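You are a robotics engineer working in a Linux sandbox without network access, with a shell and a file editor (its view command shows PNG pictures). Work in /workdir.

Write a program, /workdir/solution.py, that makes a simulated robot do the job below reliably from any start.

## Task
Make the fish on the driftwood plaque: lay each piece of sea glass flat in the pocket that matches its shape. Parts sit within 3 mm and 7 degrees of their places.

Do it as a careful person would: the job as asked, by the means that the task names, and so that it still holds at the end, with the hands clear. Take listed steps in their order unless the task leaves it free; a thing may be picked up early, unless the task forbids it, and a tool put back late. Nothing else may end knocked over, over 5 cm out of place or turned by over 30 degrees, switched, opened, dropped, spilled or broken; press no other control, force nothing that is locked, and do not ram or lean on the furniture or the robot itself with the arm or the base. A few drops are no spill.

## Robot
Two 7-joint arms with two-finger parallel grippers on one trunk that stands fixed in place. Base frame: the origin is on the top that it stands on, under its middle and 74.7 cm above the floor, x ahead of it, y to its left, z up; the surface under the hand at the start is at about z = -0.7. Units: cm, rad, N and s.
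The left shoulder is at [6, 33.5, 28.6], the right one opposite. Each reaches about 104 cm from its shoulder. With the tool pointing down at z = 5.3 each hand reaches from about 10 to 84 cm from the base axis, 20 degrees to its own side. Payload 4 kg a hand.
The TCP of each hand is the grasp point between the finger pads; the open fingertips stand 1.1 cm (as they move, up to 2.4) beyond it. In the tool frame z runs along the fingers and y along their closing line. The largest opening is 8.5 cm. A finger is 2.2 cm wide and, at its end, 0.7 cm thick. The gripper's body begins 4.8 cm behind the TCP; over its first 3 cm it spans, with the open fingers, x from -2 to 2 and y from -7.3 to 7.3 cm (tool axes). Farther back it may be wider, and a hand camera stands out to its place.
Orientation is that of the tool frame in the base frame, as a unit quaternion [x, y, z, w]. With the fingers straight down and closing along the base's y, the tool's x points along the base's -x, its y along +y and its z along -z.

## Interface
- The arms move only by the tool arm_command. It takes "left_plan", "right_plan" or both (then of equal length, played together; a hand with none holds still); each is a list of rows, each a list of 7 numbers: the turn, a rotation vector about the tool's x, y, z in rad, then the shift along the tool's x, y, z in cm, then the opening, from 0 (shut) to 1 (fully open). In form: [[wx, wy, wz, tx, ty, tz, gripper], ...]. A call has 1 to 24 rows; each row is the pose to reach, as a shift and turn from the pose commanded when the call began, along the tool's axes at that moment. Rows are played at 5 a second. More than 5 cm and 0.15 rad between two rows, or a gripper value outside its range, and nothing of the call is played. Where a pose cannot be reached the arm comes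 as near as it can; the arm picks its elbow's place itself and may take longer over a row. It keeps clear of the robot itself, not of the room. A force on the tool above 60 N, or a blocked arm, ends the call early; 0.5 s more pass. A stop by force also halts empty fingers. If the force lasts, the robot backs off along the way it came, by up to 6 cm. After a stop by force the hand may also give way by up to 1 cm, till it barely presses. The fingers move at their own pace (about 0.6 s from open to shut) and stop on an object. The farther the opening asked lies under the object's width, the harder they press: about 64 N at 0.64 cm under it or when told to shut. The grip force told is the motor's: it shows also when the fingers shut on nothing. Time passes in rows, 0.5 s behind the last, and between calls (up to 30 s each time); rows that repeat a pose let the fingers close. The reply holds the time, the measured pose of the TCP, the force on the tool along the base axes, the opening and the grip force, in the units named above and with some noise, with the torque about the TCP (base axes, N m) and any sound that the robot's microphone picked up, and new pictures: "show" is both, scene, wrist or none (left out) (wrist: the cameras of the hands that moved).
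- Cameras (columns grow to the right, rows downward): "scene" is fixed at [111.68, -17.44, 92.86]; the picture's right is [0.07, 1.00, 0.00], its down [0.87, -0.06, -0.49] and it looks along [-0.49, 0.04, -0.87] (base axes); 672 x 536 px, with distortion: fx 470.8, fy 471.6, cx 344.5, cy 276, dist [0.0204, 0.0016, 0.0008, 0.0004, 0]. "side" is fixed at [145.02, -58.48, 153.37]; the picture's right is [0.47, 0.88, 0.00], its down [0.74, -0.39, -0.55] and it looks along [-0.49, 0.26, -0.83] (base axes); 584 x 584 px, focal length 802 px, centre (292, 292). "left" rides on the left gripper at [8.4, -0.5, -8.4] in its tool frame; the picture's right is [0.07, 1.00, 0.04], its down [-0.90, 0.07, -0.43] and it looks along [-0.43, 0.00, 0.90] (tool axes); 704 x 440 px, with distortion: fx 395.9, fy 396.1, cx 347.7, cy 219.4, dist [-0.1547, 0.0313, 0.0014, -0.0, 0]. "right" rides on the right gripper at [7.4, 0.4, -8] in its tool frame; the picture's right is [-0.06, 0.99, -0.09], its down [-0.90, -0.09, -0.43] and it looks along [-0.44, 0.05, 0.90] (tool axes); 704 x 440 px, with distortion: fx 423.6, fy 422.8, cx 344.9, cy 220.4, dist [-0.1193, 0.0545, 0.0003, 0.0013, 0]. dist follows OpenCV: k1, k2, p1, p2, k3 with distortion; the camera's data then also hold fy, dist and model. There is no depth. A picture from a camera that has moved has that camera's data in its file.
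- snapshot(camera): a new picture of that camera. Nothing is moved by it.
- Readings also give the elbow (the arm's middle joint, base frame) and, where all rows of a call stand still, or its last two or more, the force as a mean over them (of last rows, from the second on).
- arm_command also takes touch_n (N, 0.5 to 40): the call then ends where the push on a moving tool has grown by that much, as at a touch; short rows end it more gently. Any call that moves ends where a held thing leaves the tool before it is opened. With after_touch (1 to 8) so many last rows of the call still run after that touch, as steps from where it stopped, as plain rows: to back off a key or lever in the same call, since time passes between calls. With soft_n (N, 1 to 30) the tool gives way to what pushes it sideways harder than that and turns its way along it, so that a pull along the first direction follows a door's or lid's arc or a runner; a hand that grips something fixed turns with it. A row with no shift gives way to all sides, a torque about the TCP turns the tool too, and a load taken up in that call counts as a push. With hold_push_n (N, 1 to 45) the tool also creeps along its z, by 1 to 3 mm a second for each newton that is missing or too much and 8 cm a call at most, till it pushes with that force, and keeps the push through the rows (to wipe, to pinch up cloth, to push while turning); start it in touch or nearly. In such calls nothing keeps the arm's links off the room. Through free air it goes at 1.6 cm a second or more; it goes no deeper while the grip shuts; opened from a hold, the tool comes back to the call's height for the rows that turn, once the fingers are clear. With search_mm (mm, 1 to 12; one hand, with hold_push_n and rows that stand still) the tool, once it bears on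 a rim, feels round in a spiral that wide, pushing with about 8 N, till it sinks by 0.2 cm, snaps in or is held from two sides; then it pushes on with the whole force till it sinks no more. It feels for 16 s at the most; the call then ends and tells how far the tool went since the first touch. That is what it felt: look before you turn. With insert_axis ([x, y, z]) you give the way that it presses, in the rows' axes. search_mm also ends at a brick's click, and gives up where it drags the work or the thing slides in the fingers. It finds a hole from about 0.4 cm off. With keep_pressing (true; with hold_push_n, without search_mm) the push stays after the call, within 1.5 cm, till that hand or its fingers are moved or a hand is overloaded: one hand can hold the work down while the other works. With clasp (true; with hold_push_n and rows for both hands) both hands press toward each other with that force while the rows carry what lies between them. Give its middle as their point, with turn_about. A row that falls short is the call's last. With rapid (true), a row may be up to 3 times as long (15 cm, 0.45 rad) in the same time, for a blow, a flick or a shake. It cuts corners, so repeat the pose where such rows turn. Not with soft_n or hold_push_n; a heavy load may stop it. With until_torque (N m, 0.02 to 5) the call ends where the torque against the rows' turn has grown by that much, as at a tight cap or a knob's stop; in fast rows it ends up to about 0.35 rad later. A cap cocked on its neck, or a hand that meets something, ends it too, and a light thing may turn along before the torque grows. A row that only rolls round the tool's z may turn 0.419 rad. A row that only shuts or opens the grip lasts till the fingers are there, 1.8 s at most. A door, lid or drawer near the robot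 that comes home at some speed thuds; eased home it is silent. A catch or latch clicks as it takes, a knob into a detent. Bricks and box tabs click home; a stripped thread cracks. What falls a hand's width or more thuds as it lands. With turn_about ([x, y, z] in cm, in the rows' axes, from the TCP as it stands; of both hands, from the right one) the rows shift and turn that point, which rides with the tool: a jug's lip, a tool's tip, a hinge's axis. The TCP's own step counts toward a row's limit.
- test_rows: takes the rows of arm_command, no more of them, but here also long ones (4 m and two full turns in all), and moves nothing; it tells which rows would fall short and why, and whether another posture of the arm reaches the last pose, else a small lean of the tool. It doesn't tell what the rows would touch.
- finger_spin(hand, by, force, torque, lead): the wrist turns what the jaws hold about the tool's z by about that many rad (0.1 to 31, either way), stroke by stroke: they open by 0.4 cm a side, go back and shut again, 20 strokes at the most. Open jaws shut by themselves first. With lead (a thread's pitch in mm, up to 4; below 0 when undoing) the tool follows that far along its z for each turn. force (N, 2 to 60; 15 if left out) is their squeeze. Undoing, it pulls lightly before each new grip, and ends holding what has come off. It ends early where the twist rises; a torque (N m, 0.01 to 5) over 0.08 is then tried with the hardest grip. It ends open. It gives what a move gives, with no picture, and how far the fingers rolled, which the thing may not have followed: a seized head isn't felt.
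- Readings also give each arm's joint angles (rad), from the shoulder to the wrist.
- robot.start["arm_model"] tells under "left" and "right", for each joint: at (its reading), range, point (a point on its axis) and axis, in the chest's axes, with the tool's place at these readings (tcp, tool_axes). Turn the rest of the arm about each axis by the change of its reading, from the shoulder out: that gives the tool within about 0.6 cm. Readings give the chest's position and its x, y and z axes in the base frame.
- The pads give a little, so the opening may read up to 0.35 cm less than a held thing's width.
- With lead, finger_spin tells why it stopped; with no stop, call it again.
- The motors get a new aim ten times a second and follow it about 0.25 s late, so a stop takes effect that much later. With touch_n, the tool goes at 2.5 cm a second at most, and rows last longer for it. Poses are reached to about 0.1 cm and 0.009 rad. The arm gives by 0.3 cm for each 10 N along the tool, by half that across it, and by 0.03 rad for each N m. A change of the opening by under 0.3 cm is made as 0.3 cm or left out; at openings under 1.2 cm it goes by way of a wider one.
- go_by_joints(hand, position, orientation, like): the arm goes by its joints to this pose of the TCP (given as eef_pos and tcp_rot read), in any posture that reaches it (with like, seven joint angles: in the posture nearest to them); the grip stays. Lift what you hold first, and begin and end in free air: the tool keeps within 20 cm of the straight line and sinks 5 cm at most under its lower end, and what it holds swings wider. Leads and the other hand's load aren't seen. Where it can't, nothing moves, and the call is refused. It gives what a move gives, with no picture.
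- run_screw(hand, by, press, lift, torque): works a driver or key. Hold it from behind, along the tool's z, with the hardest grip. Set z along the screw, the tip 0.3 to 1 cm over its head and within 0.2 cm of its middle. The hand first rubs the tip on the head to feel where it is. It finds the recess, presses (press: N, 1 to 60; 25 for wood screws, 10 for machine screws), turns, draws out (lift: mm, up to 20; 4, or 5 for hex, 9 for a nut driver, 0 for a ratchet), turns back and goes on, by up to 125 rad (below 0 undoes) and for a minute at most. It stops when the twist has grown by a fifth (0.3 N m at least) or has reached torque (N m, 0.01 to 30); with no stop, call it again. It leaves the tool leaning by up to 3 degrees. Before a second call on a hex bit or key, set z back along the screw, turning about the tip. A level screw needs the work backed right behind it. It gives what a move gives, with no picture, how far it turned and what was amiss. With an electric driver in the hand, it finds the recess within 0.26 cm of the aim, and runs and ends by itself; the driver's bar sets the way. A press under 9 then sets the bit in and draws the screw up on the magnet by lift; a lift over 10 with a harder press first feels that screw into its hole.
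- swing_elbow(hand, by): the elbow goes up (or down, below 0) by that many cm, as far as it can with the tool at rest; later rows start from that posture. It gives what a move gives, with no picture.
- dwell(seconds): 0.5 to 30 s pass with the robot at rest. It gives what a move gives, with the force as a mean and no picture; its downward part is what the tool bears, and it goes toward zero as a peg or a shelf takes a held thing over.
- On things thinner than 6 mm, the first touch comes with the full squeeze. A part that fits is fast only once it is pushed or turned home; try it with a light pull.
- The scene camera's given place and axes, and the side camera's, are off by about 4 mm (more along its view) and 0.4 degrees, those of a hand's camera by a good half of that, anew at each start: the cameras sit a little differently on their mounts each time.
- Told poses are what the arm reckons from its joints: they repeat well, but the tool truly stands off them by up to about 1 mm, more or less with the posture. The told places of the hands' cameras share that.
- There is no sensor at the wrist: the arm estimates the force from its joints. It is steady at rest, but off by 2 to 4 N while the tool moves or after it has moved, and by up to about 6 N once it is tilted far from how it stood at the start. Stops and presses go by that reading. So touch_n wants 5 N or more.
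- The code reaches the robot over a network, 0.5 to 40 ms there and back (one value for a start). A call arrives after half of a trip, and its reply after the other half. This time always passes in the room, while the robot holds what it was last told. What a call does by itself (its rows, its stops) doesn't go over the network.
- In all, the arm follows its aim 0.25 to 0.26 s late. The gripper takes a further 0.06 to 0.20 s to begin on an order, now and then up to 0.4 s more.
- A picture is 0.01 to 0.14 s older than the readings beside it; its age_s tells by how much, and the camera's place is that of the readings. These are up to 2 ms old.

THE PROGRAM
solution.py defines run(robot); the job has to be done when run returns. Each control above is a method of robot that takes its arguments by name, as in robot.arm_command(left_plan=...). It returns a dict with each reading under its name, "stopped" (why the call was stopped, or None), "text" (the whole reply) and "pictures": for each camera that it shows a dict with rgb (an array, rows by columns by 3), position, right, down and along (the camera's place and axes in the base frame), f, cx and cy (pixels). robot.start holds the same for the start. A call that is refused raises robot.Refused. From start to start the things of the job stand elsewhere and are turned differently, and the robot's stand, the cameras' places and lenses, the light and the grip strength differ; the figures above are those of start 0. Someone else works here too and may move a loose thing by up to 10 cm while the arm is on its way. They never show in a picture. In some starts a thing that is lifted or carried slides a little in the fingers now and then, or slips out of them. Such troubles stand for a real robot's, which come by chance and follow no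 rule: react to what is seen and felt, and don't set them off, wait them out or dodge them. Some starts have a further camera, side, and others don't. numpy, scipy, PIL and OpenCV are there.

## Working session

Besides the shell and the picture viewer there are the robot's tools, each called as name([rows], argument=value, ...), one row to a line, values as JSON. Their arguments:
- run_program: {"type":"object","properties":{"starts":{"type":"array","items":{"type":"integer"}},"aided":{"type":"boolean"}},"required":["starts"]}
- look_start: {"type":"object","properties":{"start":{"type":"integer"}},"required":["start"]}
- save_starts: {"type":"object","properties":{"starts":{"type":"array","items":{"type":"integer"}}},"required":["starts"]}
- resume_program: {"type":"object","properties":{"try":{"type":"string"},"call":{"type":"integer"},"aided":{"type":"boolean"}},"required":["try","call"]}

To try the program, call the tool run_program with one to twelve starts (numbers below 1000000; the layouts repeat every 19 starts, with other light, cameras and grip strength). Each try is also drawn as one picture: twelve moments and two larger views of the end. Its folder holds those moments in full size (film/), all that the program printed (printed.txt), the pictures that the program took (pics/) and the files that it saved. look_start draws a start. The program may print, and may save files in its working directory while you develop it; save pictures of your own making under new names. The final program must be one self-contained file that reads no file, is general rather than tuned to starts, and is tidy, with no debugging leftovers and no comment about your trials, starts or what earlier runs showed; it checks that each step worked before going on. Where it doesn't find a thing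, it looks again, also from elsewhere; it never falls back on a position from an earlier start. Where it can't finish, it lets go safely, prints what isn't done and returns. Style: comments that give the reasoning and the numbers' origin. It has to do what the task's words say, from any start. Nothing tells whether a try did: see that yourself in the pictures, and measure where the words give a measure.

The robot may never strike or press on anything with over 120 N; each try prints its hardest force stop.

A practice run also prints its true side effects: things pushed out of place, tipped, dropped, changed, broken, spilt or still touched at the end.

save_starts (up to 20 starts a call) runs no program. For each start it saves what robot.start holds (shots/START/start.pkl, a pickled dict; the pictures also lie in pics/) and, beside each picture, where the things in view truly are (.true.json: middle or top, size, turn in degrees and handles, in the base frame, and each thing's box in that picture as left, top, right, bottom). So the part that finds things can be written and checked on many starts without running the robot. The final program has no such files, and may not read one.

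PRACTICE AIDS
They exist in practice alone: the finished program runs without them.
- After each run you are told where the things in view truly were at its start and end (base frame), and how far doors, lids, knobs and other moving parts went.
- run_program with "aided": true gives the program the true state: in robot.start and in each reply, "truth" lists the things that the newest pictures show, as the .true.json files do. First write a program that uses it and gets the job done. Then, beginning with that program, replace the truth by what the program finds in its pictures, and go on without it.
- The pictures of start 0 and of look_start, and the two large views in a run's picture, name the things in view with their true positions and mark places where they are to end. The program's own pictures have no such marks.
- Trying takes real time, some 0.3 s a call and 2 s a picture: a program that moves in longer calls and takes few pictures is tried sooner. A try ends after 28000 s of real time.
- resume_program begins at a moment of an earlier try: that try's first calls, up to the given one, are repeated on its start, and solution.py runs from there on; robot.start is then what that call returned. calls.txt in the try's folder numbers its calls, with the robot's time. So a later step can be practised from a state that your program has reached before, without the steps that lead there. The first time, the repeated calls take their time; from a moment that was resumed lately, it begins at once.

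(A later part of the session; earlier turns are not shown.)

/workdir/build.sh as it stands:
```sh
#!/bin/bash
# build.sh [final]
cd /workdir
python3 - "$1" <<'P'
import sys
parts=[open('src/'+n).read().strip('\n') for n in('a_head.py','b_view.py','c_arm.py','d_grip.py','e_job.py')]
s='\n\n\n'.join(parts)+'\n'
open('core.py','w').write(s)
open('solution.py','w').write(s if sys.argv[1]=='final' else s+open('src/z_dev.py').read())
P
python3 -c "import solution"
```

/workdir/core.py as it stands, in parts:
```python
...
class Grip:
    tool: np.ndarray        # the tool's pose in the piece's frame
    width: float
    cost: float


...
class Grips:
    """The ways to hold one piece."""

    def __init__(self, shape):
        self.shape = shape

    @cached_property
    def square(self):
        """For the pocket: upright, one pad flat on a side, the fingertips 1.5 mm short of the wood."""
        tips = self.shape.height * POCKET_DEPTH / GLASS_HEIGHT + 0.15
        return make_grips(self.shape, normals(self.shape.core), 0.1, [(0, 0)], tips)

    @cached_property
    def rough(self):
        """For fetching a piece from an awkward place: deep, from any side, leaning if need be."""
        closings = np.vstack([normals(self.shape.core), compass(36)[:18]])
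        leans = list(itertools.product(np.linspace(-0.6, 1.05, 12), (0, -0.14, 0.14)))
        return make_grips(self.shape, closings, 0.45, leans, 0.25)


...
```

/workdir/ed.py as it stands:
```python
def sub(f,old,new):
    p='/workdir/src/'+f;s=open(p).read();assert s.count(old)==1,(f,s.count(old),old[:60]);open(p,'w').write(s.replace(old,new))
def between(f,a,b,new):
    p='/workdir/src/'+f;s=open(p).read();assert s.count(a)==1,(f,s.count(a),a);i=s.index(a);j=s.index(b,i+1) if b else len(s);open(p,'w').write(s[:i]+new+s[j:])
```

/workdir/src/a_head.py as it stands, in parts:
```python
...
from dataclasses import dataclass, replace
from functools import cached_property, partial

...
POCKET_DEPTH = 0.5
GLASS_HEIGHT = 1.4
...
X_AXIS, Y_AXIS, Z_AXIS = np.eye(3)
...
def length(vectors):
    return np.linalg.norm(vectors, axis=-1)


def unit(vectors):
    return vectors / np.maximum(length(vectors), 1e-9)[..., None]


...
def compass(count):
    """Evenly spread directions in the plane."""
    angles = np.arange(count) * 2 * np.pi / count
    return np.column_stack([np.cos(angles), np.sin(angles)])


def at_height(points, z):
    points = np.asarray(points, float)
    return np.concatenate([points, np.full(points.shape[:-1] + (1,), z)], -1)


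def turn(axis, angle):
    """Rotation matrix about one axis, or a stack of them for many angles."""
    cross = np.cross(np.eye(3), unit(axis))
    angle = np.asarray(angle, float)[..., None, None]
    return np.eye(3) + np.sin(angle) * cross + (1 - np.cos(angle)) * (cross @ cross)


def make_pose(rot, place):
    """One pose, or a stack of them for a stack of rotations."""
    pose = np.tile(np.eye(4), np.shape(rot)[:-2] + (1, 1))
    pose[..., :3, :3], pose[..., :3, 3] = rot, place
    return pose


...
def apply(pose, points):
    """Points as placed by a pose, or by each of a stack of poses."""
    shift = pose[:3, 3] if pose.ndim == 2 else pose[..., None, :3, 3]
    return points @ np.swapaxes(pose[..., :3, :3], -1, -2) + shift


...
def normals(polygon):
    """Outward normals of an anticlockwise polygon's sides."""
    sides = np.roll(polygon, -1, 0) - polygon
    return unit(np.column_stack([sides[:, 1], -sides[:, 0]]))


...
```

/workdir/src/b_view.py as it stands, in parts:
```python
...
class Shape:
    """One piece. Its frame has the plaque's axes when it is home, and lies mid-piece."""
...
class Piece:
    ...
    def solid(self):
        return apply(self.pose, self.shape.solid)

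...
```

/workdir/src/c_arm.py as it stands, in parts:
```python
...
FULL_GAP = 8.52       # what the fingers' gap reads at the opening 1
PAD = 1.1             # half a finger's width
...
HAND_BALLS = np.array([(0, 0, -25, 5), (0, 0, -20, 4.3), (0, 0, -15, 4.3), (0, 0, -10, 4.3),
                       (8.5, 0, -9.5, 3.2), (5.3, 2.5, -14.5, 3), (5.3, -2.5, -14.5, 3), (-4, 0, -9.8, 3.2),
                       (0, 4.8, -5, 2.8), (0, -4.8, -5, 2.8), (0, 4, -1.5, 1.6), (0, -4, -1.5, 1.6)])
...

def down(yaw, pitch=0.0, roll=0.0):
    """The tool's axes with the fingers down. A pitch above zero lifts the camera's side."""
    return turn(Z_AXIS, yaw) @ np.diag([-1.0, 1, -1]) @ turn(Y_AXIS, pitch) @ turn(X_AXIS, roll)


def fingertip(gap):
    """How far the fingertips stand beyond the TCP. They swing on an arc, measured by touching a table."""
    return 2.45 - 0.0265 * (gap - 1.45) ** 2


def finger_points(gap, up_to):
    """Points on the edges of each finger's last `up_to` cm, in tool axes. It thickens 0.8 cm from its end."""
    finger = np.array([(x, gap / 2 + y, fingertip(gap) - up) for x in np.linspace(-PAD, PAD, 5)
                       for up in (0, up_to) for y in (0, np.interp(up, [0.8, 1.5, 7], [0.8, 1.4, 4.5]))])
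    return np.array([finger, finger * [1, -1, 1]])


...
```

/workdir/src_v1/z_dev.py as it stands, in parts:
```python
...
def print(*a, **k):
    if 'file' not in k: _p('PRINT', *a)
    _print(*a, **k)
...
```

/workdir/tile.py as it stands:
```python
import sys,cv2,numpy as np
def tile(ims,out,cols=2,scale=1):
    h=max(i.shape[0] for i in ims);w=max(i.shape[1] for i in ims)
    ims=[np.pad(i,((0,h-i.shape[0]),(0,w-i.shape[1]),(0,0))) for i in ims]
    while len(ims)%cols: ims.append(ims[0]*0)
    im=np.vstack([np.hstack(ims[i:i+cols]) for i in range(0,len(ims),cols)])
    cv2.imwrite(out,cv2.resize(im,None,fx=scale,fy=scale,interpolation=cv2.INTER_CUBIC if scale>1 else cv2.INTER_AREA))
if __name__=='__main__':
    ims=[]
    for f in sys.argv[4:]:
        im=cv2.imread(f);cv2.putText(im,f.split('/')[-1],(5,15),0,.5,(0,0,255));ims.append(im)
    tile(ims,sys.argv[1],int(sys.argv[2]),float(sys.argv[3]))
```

```bash
cd /workdir && cat > src/d_grip.py <<'E'
# ---------------------------------------------------------------------------------------------
# Grips
# ---------------------------------------------------------------------------------------------

ENTRY = 1.1           # the gap exceeds a piece's width by this much on the way down to it
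RELEASE = 0.4         # and by this much to let go of it between its neighbours
SQUEEZE = 0.45        # asked under the width, which presses with 20 to 40 N
RELAY_COST = 45       # laying a piece down and taking it again lasts about so many seconds


class Pinch:
    """Where two pads hold a piece best when they close along a direction in its plane.

    Skew is how far the line between the two contacts is off their normals: the friction that the
    grip needs. It is taken at its worst for a hand that is up to 3 mm out of place.
    """

    def __init__(self, shape, closing):
        ends = np.roll(shape.outline, -1, 0)
        counts = (length(ends - shape.outline) / 0.1).astype(int) + 1
        points = np.vstack([np.linspace(*side, endpoint=False) for side in zip(shape.outline, ends, counts)])
        outward = np.repeat(normals(shape.outline), counts, 0)
        across = np.array([closing[1], -closing[0]])
        offsets = np.linspace(-1.8, 1.8, 37)
        skews, depths = [], []
        for offset in offsets:
            aside = np.abs(points @ across - offset)
            depth = np.where(aside < PAD, points @ closing, np.nan)
            first, second = depth > np.nanmax(depth) - 0.004, depth < np.nanmin(depth) + 0.004
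            # A pad's face pushes along the closing line, its edge along the normal of the glass.
            push = np.where(aside[:, None] < PAD - 0.1, closing, outward)
            lines = unit(points[first, None] - points[second])
            straight = np.minimum(np.abs((lines * push[first, None]).sum(2)), np.abs((lines * push[second]).sum(2)))
            skews.append(np.arccos(min(straight.max(), 1)))
            depths.append((np.nanmin(depth), np.nanmax(depth)))
        skews = maximum_filter1d(skews, 7) + 0.03 * np.abs(offsets)
        best = np.argmin(skews)
        self.yaw = np.arctan2(-closing[0], closing[1])
        self.middle = offsets[best] * across + np.mean(depths[best]) * closing
        self.width, self.skew = np.ptp(depths[best]), skews[best]
        self.on_a_side = np.abs(normals(shape.core) @ closing).max() > 1 - 1e-6     # which keeps it from turning
        self.cost = 60 * self.skew + 8 * (not self.on_a_side)


@dataclass
class Grip:
    pinch: Pinch
    tool: np.ndarray        # the tool's pose in the piece's frame
    rest: np.ndarray        # how the piece can be laid down from this grip
    cost: float

    def fingers(self, extra=0.0, up_to=0.0):
        """Points on the fingers' ends, in the piece's frame, when they are open by `extra` more than its width."""
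        return apply(self.tool, finger_points(self.pinch.width + extra, up_to).reshape(-1, 3))


class Grips:
    """The ways to hold one piece."""

    def __init__(self, shape):
        self.shape = shape
        pinches = [Pinch(shape, closing) for closing in np.vstack([normals(shape.core), compass(36)[:18]])]
        self.pinches = [pinch for pinch in pinches if pinch.skew < 0.45 and pinch.width + ENTRY < FULL_GAP]

    def make(self, pinches, pitches, tips):
        """Grips either way round, with the fingertips so many cm over the piece's underside."""
        grips = []
        for pinch, half_turn, pitch, tip in itertools.product(pinches, (0, np.pi), pitches, tips):
            rot = down(pinch.yaw + half_turn, pitch)
            # The more the hand leans, the more it holds with the pads' lower corners.
            holding = rot @ [-PAD * np.clip(pitch / 0.7, -1, 1), 0, fingertip(pinch.width)]
            lowest = (finger_points(pinch.width, 0) @ rot[2]).min()
            place = at_height(pinch.middle - holding[:2], tip - self.shape.height / 2 - lowest)
            grips.append(Grip(pinch, make_pose(rot, place), self.shape.rests[0],
                              12 * abs(pitch) + 40 * (tip - tips[0]) * (tip + abs(pitch))))
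        return grips

    @cached_property
    def square(self):
        """For the pocket: upright, one pad flat on a side, the fingertips 1.5 mm short of the wood."""
        pinches = [pinch for pinch in self.pinches if pinch.on_a_side and pinch.skew < 0.1]
        return self.make(pinches, [0], [self.shape.height * POCKET_DEPTH / GLASS_HEIGHT + 0.15])

    @cached_property
    def rough(self):
        """For fetching a piece from an awkward place: deep if there is room, leaning if need be."""
        return self.make(self.pinches, np.linspace(-0.6, 1.05, 12), self.shape.height * np.array([0.18, 0.45, 0.7]))

    @cached_property
    def overturning(self):
        """For a piece that lies face down. The hand takes it leaning one way and stands it on a side
        leaning the other way; a rough grip then gives it the second quarter turn."""
        grips = []
        for grip, rest in itertools.product(self.rough, self.shape.rests[1:-1]):
            tool = np.diag([1, 1, -1, 1]) @ grip.tool @ np.diag([1, -1, 1, 1])
            grip = replace(grip, tool=tool, rest=rest)
            standing = rest @ tool
            roll = abs(standing[2, 1])
            if (roll < 0.4 and (apply(standing, HAND_BALLS[:, :3])[:, 2] > HAND_BALLS[:, 3] + 0.3).all()
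                    and apply(rest, grip.fingers())[:, 2].min() > 0.2):
                grip.cost += RELAY_COST + 30 * roll + 10 * rest[2, 3]       # the taller it stands, the sooner it topples
                grips.append(grip)
        return grips
E
./build.sh; python3 - <<'E'
from dv import *
import time
for sc in(.93,1.07):
  for i in range(10):
    t=time.time();sh=Shape(i,sc);G=Grips(sh);t1=time.time()-t;O=sorted(G.overturning,key=lambda g:g.cost+g.pinch.cost)
    out=[]
    for g in O[:2]:
        st=g.rest@g.tool;base=apply(g.rest,sh.solid);base=base[base[:,2]<.01]
        out.append('c%.0f w%.1f skew%.2f side%d lean%.2f/%.2f roll%.2f h%.1f marg%.2f |'%(g.cost+g.pinch.cost-45,g.pinch.width,g.pinch.skew,g.pinch.on_a_side,np.arcsin(-g.tool[2,0]),np.arcsin(st[2,0]),st[2,1],g.rest[2,3],min(base[:,1].max(),-base[:,1].min())))
    print(sc,i,len(G.rough),len(O),'%.2f %.1f'%(t1,time.time()-t),*out[:1])
E
```

```text
0.93 0 1728 36 0.04 0.3 c30 w4.6 skew0.01 side1 lean0.90/-0.67 roll-0.02 h1.8 marg0.79 |
0.93 1 936 81 0.04 0.2 c40 w2.8 skew0.04 side1 lean-0.45/1.12 roll-0.07 h2.9 marg0.29 |
0.93 2 1152 171 0.04 0.2 c30 w5.4 skew0.03 side1 lean1.05/-0.51 roll-0.15 h1.2 marg2.24 |
0.93 3 1080 72 0.03 0.2 c35 w3.0 skew0.04 side1 lean-0.45/1.12 roll-0.07 h2.5 marg0.33 |
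0.93 4 1584 81 0.03 0.3 c33 w3.2 skew0.01 side1 lean0.90/-0.67 roll-0.09 h1.9 marg0.39 |
0.93 5 1008 0 0.04 0.2
0.93 6 1008 0 0.04 0.2
0.93 7 1368 45 0.04 0.3 c30 w2.6 skew0.02 side1 lean-0.60/0.97 roll-0.02 h2.1 marg0.68 |
0.93 8 1440 3 0.04 0.2 c58 w3.6 skew0.28 side0 lean1.05/-0.49 roll0.33 h1.0 marg1.17 |
0.93 9 1368 0 0.04 0.2
1.07 0 1728 57 0.04 0.3 c33 w5.3 skew0.01 side1 lean0.90/-0.67 roll-0.02 h2.0 marg0.91 |
1.07 1 936 102 0.04 0.2 c26 w6.1 skew0.00 side1 lean1.05/-0.52 roll0.00 h1.4 marg2.26 |
1.07 2 1008 141 0.04 0.2 c32 w6.3 skew0.03 side1 lean1.05/-0.51 roll-0.15 h1.3 marg2.58 |
1.07 3 1080 87 0.04 0.2 c30 w5.6 skew0.00 side1 lean1.05/-0.52 roll0.07 h1.5 marg1.96 |
1.07 4 1584 93 0.04 0.3 c32 w3.7 skew0.01 side1 lean-0.60/0.97 roll0.09 h2.2 marg0.36 |
1.07 5 792 0 0.04 0.1
1.07 6 1008 0 0.04 0.2
1.07 7 1368 57 0.04 0.3 c32 w3.0 skew0.02 side1 lean-0.45/1.12 roll-0.02 h2.5 marg0.78 |
1.07 8 1440 3 0.04 0.3 c59 w4.1 skew0.28 side0 lean1.05/-0.49 roll0.33 h1.2 marg1.35 |
1.07 9 1368 0 0.04 0.2
```

```bash
cd /workdir && python3 - <<'E'
from ed import *
between('d_grip.py','@dataclass\nclass Grip:',None,'''class Grip:
    """A pinch, and the way in which the hand stands to it.

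    The hand comes from the piece's face, or so many quarter turns round the closing line. It leans
    by `pitch` from there, and its fingers reach `depth` cm past the middle of the glass.
    """

    def __init__(self, pinch, half_turns, quarters, pitch, depth):
        self.pinch, self.pitch = pinch, quarters * np.pi / 2 + pitch
        lean = turn(Y_AXIS, pitch)
        # The more the hand leans, the more it holds with the pads' lower corners.
        holding = lean @ [-PAD * np.clip(pitch / 0.7, -1, 1), 0, fingertip(pinch.width)]
        reach = (finger_points(pinch.width, 0) @ lean[2]).max()
        # The tool's pose in the piece's frame.
        self.tool = (make_pose(down(pinch.yaw + half_turns * np.pi, quarters * np.pi / 2), at_height(pinch.middle, 0))
                     @ make_pose(lean, [-holding[0], 0, depth - reach]))
        self.cost = 12 * abs(pitch)
        self.rest = None        # the piece's pose when it is let go of over the level 0

    def fingers(self, extra=0.0, up_to=0.0):
        """Points on the fingers' ends, in the piece's frame, when they are open by `extra` more than its width."""
        return apply(self.tool, finger_points(self.pinch.width + extra, up_to).reshape(-1, 3))

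    def find_rest(self, shape):
        """Lean the hand till the piece is face up, or as near to that as the table allows.

        A piece that was taken face down then stands on one end, and must be past its tipping point.
        """
        for limit in np.linspace(1.2, 0.6, 13):
            rot = down(0, np.clip(self.pitch, -limit, limit)) @ self.tool[:3, :3].T
            foot = rot @ shape.solid[np.argmin(shape.solid @ rot[2])]
            rest = make_pose(rot, -foot[2] * Z_AXIS)
            if ((apply(rest @ self.tool, HAND_BALLS[:, :3])[:, 2] > HAND_BALLS[:, 3] + 0.5).all()
                    and apply(rest, self.fingers())[:, 2].min() > 0.15):
                tipping = 1.0 if rot[2, 2] > 0.9 else foot[0] * np.sign(rot[0, 2])
                if tipping > 0.03:
                    self.rest = rest
                    self.cost += 5 * (rest[2, 3] - shape.height / 2) + 100 * max(0.3 - tipping, 0)
                return


class Grips:
    """The ways to hold one piece."""

    def __init__(self, shape):
        self.shape = shape
        pinches = [Pinch(shape, closing) for closing in np.vstack([normals(shape.core), compass(36)[:18]])]
        self.pinches = [pinch for pinch in pinches if pinch.skew < 0.45 and pinch.width + ENTRY < FULL_GAP]
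        # For the pocket: upright, one pad flat on a side, the fingertips 1.5 mm short of the wood.
        self.square = self.make([pinch for pinch in self.pinches if pinch.on_a_side and pinch.skew < 0.1],
                                [0], [0], shape.home[2, 3] - 0.15)

    def make(self, pinches, quarters, pitches, depth):
        grips = [Grip(*way, depth) for way in itertools.product(pinches, (0, 1), quarters, pitches)]
        for grip in grips:
            grip.find_rest(self.shape)
        return [grip for grip in grips if grip.rest is not None]

    @cache
    def rough(self, quarters, depth):
        """For fetching a piece that lies in an awkward place, or so many quarter turns from face up."""
        return self.make(self.pinches, {-quarters, quarters}, np.linspace(-0.6, 1.05, 12), depth)
''')
sub('a_head.py','from functools import cached_property, partial','from functools import cache')
sub('c_arm.py','def down(yaw, pitch=0.0, roll=0.0):','def down(yaw, pitch=0.0):')
sub('c_arm.py',' @ turn(X_AXIS, roll)','')
sub('d_grip.py','RELAY_COST = 45       # laying a piece down and taking it again lasts about so many seconds\n','')
E
./build.sh; python3 - <<'E'
from dv import *
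import time
for sc in(.93,1.07):
  for i in range(10):
    t=time.time();sh=Shape(i,sc);G=Grips(sh);O=sorted(G.rough(2,.45),key=lambda g:g.cost+g.pinch.cost)
    out=[]
    for g in O[:2]:
        st=g.rest@g.tool;S=apply(g.rest,sh.solid);f=S[S[:,2].argmin()]
        out.append('c%.0f w%.1f skew%.2f side%d lean%.2f/%.2f h%.1f tip%.2f y%.1f|'%(g.cost+g.pinch.cost,g.pinch.width,g.pinch.skew,g.pinch.on_a_side,np.arcsin(-g.tool[2,0]),np.arcsin(st[2,0]),g.rest[2,3],abs(f[0]),f[1]))
    n=[sum(abs((r@g.tool)[2,1])<.4 and (r@g.tool)[2,2]<-.4 and apply(r,g.fingers())[:,2].min()>.15 for g in G.rough(1,.45)) for r in sh.rests[1:-1]]
    print(sc,i,len(G.rough(0,.45)),len(O),n,'%.1f'%(time.time()-t),*out[:1])
E
```

```text
0.93 0 576 195 [np.int64(62), np.int64(64), np.int64(80)] 1.8 c11 w5.0 skew0.00 side1 lean-0.45/1.00 h1.8 tip0.33 y1.1|
0.93 1 312 90 [np.int64(28), np.int64(82), np.int64(54), np.int64(56)] 1.1 c11 w5.3 skew0.00 side1 lean-0.45/1.00 h1.8 tip0.34 y2.0|
0.93 2 384 115 [np.int64(24), np.int64(94), np.int64(38), np.int64(143)] 1.3 c12 w5.4 skew0.03 side1 lean-0.45/1.05 h1.5 tip0.44 y2.0|
0.93 3 360 106 [np.int64(28), np.int64(48), np.int64(82), np.int64(38)] 1.1 c12 w5.1 skew0.01 side1 lean-0.45/1.05 h1.9 tip0.42 y1.3|
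0.93 4 528 144 [np.int64(24), np.int64(58), np.int64(115), np.int64(46)] 1.7 c12 w3.6 skew0.00 side1 lean-0.45/1.05 h1.9 tip0.41 y-1.1|
0.93 5 336 92 [np.int64(0), np.int64(10), np.int64(7)] 1.0 c17 w2.6 skew0.01 side1 lean-0.45/1.10 h2.8 tip0.49 y-0.1|
0.93 6 336 83 [np.int64(8), np.int64(0), np.int64(2)] 1.1 c15 w2.3 skew0.00 side1 lean-0.45/1.10 h2.6 tip0.50 y0.0|
0.93 7 456 134 [np.int64(86), np.int64(35), np.int64(18), np.int64(81)] 1.5 c14 w2.6 skew0.02 side1 lean-0.45/1.05 h2.2 tip0.39 y-0.6|
0.93 8 480 126 [np.int64(14), np.int64(36), np.int64(26)] 1.6 c11 w3.3 skew0.01 side1 lean-0.45/1.00 h1.7 tip0.34 y-1.3|
0.93 9 456 110 [np.int64(8), np.int64(14), np.int64(16)] 1.5 c11 w2.3 skew0.00 side1 lean-0.45/1.05 h1.7 tip0.43 y0.7|
1.07 0 576 200 [np.int64(87), np.int64(66), np.int64(87)] 1.6 c12 w5.7 skew0.00 side1 lean-0.45/1.05 h2.1 tip0.48 y1.3|
1.07 1 312 101 [np.int64(31), np.int64(84), np.int64(62), np.int64(60)] 1.0 c12 w6.1 skew0.00 side1 lean-0.45/1.05 h2.0 tip0.49 y2.3|
1.07 2 336 111 [np.int64(28), np.int64(98), np.int64(42), np.int64(101)] 1.0 c10 w6.3 skew0.03 side1 lean-0.30/1.10 h1.8 tip0.33 y2.4|
1.07 3 360 115 [np.int64(50), np.int64(76), np.int64(83), np.int64(40)] 1.1 c11 w5.6 skew0.00 side1 lean-0.45/1.00 h1.8 tip0.42 y-2.1|
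1.07 4 528 142 [np.int64(28), np.int64(62), np.int64(118), np.int64(55)] 1.6 c11 w4.1 skew0.00 side1 lean-0.45/1.05 h1.9 tip0.50 y1.2|
1.07 5 264 93 [np.int64(0), np.int64(0), np.int64(9)] 0.8 c19 w3.0 skew0.02 side1 lean-0.45/1.10 h3.2 tip0.56 y-0.1|
1.07 6 336 120 [np.int64(10), np.int64(0), np.int64(8)] 1.0 c17 w2.7 skew0.02 side1 lean-0.45/1.10 h2.9 tip0.57 y0.0|
1.07 7 456 144 [np.int64(115), np.int64(27), np.int64(20), np.int64(90)] 1.4 c11 w5.4 skew0.00 side1 lean-0.45/1.05 h1.8 tip0.50 y0.5|
1.07 8 480 135 [np.int64(21), np.int64(38), np.int64(38)] 1.5 c12 w3.8 skew0.01 side1 lean-0.45/1.05 h2.0 tip0.49 y-1.4|
1.07 9 456 154 [np.int64(10), np.int64(20), np.int64(30)] 1.5 c12 w2.6 skew0.01 side1 lean-0.45/1.05 h2.0 tip0.49 y0.8|
```

```bash
cd /workdir && python3 - <<'E'
from ed import *
between('d_grip.py','        for limit in np.linspace(1.2','class Grips:','''        underside = shape.solid[shape.solid[:, 2] < 0]
        for limit in np.linspace(1.2, 0.6, 13):
            rot = down(0, np.clip(self.pitch, -limit, limit)) @ self.tool[:3, :3].T
            rest = make_pose(rot, -(shape.solid @ rot[2]).min() * Z_AXIS)
            foot = rot @ underside[np.argmin(underside @ rot[2])]
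            # A foot that is off to one side lets the piece roll first, which uses up some of its lean.
            tipping = 1.0 if rot[2, 2] > 0.9 else foot[0] * np.sign(rot[0, 2]) - 0.1 * abs(foot[1])
            if tipping < 0:
                return
            if ((apply(rest @ self.tool, HAND_BALLS[:, :3])[:, 2] > HAND_BALLS[:, 3] + 0.5).all()
                    and apply(rest, self.fingers())[:, 2].min() > 0.15):
                self.rest = rest
                self.cost += 5 * (rest[2, 3] - shape.height / 2) + 100 * max(0.25 - tipping, 0)
                return


''')
E
./build.sh; cat > tg.py <<'E'
from dv import *
import time
for sc in(.93,1.07):
  for i in range(10):
    t=time.time();sh=Shape(i,sc);G=Grips(sh);O=sorted(G.rough(2,.45),key=lambda g:g.cost+g.pinch.cost)
    out=[]
    for g in O[:2]:
        st=g.rest@g.tool;S=apply(g.rest,sh.solid);f=S[S[:,2].argmin()]
        out.append('c%.0f w%.1f skew%.2f side%d lean%.2f/%.2f h%.1f tip%.2f y%.1f|'%(g.cost+g.pinch.cost,g.pinch.width,g.pinch.skew,g.pinch.on_a_side,np.arcsin(-g.tool[2,0]),np.arcsin(st[2,0]),g.rest[2,3],abs(f[0]),f[1]))
    n=[int(sum(abs((r@g.tool)[2,1])<.5 and (r@g.tool)[2,2]<-.4 and apply(r,g.fingers())[:,2].min()>.15 for g in G.rough(1,.45))) for r in sh.rests[1:-1]]
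    print(sc,i,len(G.rough(0,.45)),len(O),n,'%.1f'%(time.time()-t),*out[:1])
E
python3 tg.py
```

```text
0.93 0 576 25 [58, 58, 78] 1.5 c29 w4.6 skew0.00 side1 lean1.05/-0.80 h2.6 tip0.19 y0.0|
0.93 1 312 13 [26, 82, 48, 56] 0.8 c27 w2.8 skew0.04 side1 lean1.05/-0.90 h2.9 tip0.58 y0.1|
0.93 2 384 18 [21, 94, 34, 143] 1.0 c25 w2.7 skew0.01 side1 lean1.05/-0.85 h3.1 tip0.47 y-0.1|
0.93 3 360 8 [25, 42, 82, 34] 0.9 c27 w3.0 skew0.04 side1 lean1.05/-0.85 h2.6 tip0.31 y0.9|
0.93 4 528 9 [20, 69, 113, 44] 1.4 c37 w3.5 skew0.15 side0 lean1.05/-0.90 h2.2 tip0.27 y-0.2|
0.93 5 336 20 [0, 10, 4] 0.9 c25 w2.6 skew0.01 side1 lean1.05/-0.85 h3.1 tip0.48 y0.3|
0.93 6 336 13 [8, 0, 1] 0.9 c28 w2.3 skew0.00 side1 lean1.05/-0.80 h2.7 tip0.21 y-0.1|
0.93 7 456 14 [86, 33, 14, 81] 1.2 c34 w3.0 skew0.19 side1 lean1.05/-0.85 h2.7 tip0.34 y-0.1|
0.93 8 480 5 [12, 32, 22] 1.2 c40 w2.5 skew0.19 side0 lean1.05/-0.90 h2.2 tip0.29 y-0.1|
0.93 9 456 2 [6, 6, 16] 1.2 c67 w2.3 skew0.35 side0 lean1.05/-0.85 h2.0 tip0.11 y0.4|
1.07 0 576 32 [81, 60, 107] 1.4 c25 w4.7 skew0.01 side1 lean1.05/-0.85 h3.2 tip0.41 y0.5|
1.07 1 312 13 [28, 84, 53, 60] 0.8 c27 w3.3 skew0.05 side1 lean0.90/-0.95 h3.4 tip0.33 y0.1|
1.07 2 336 12 [25, 98, 38, 101] 0.8 c24 w3.1 skew0.00 side1 lean1.05/-0.85 h3.0 tip0.36 y1.0|
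1.07 3 360 10 [49, 68, 83, 37] 0.9 c26 w3.4 skew0.04 side1 lean1.05/-0.90 h3.0 tip0.51 y1.0|
1.07 4 528 13 [25, 74, 116, 52] 1.3 c39 w4.1 skew0.05 side0 lean1.05/-0.85 h2.5 tip0.19 y0.0|
1.07 5 264 28 [0, 0, 7] 0.7 c26 w3.0 skew0.02 side1 lean1.05/-0.85 h3.2 tip0.44 y0.1|
1.07 6 336 16 [10, 0, 5] 0.8 c25 w2.7 skew0.02 side1 lean1.05/-0.85 h3.0 tip0.35 y-0.0|
1.07 7 456 16 [114, 26, 17, 90] 1.1 c25 w3.0 skew0.02 side1 lean1.05/-0.85 h3.0 tip0.35 y0.7|
1.07 8 480 9 [18, 32, 34] 1.2 c39 w2.8 skew0.15 side0 lean1.05/-0.90 h2.6 tip0.34 y-0.2|
1.07 9 456 4 [8, 16, 30] 1.2 c54 w2.7 skew0.02 side0 lean1.05/-0.80 h2.4 tip0.02 y-0.1|
```

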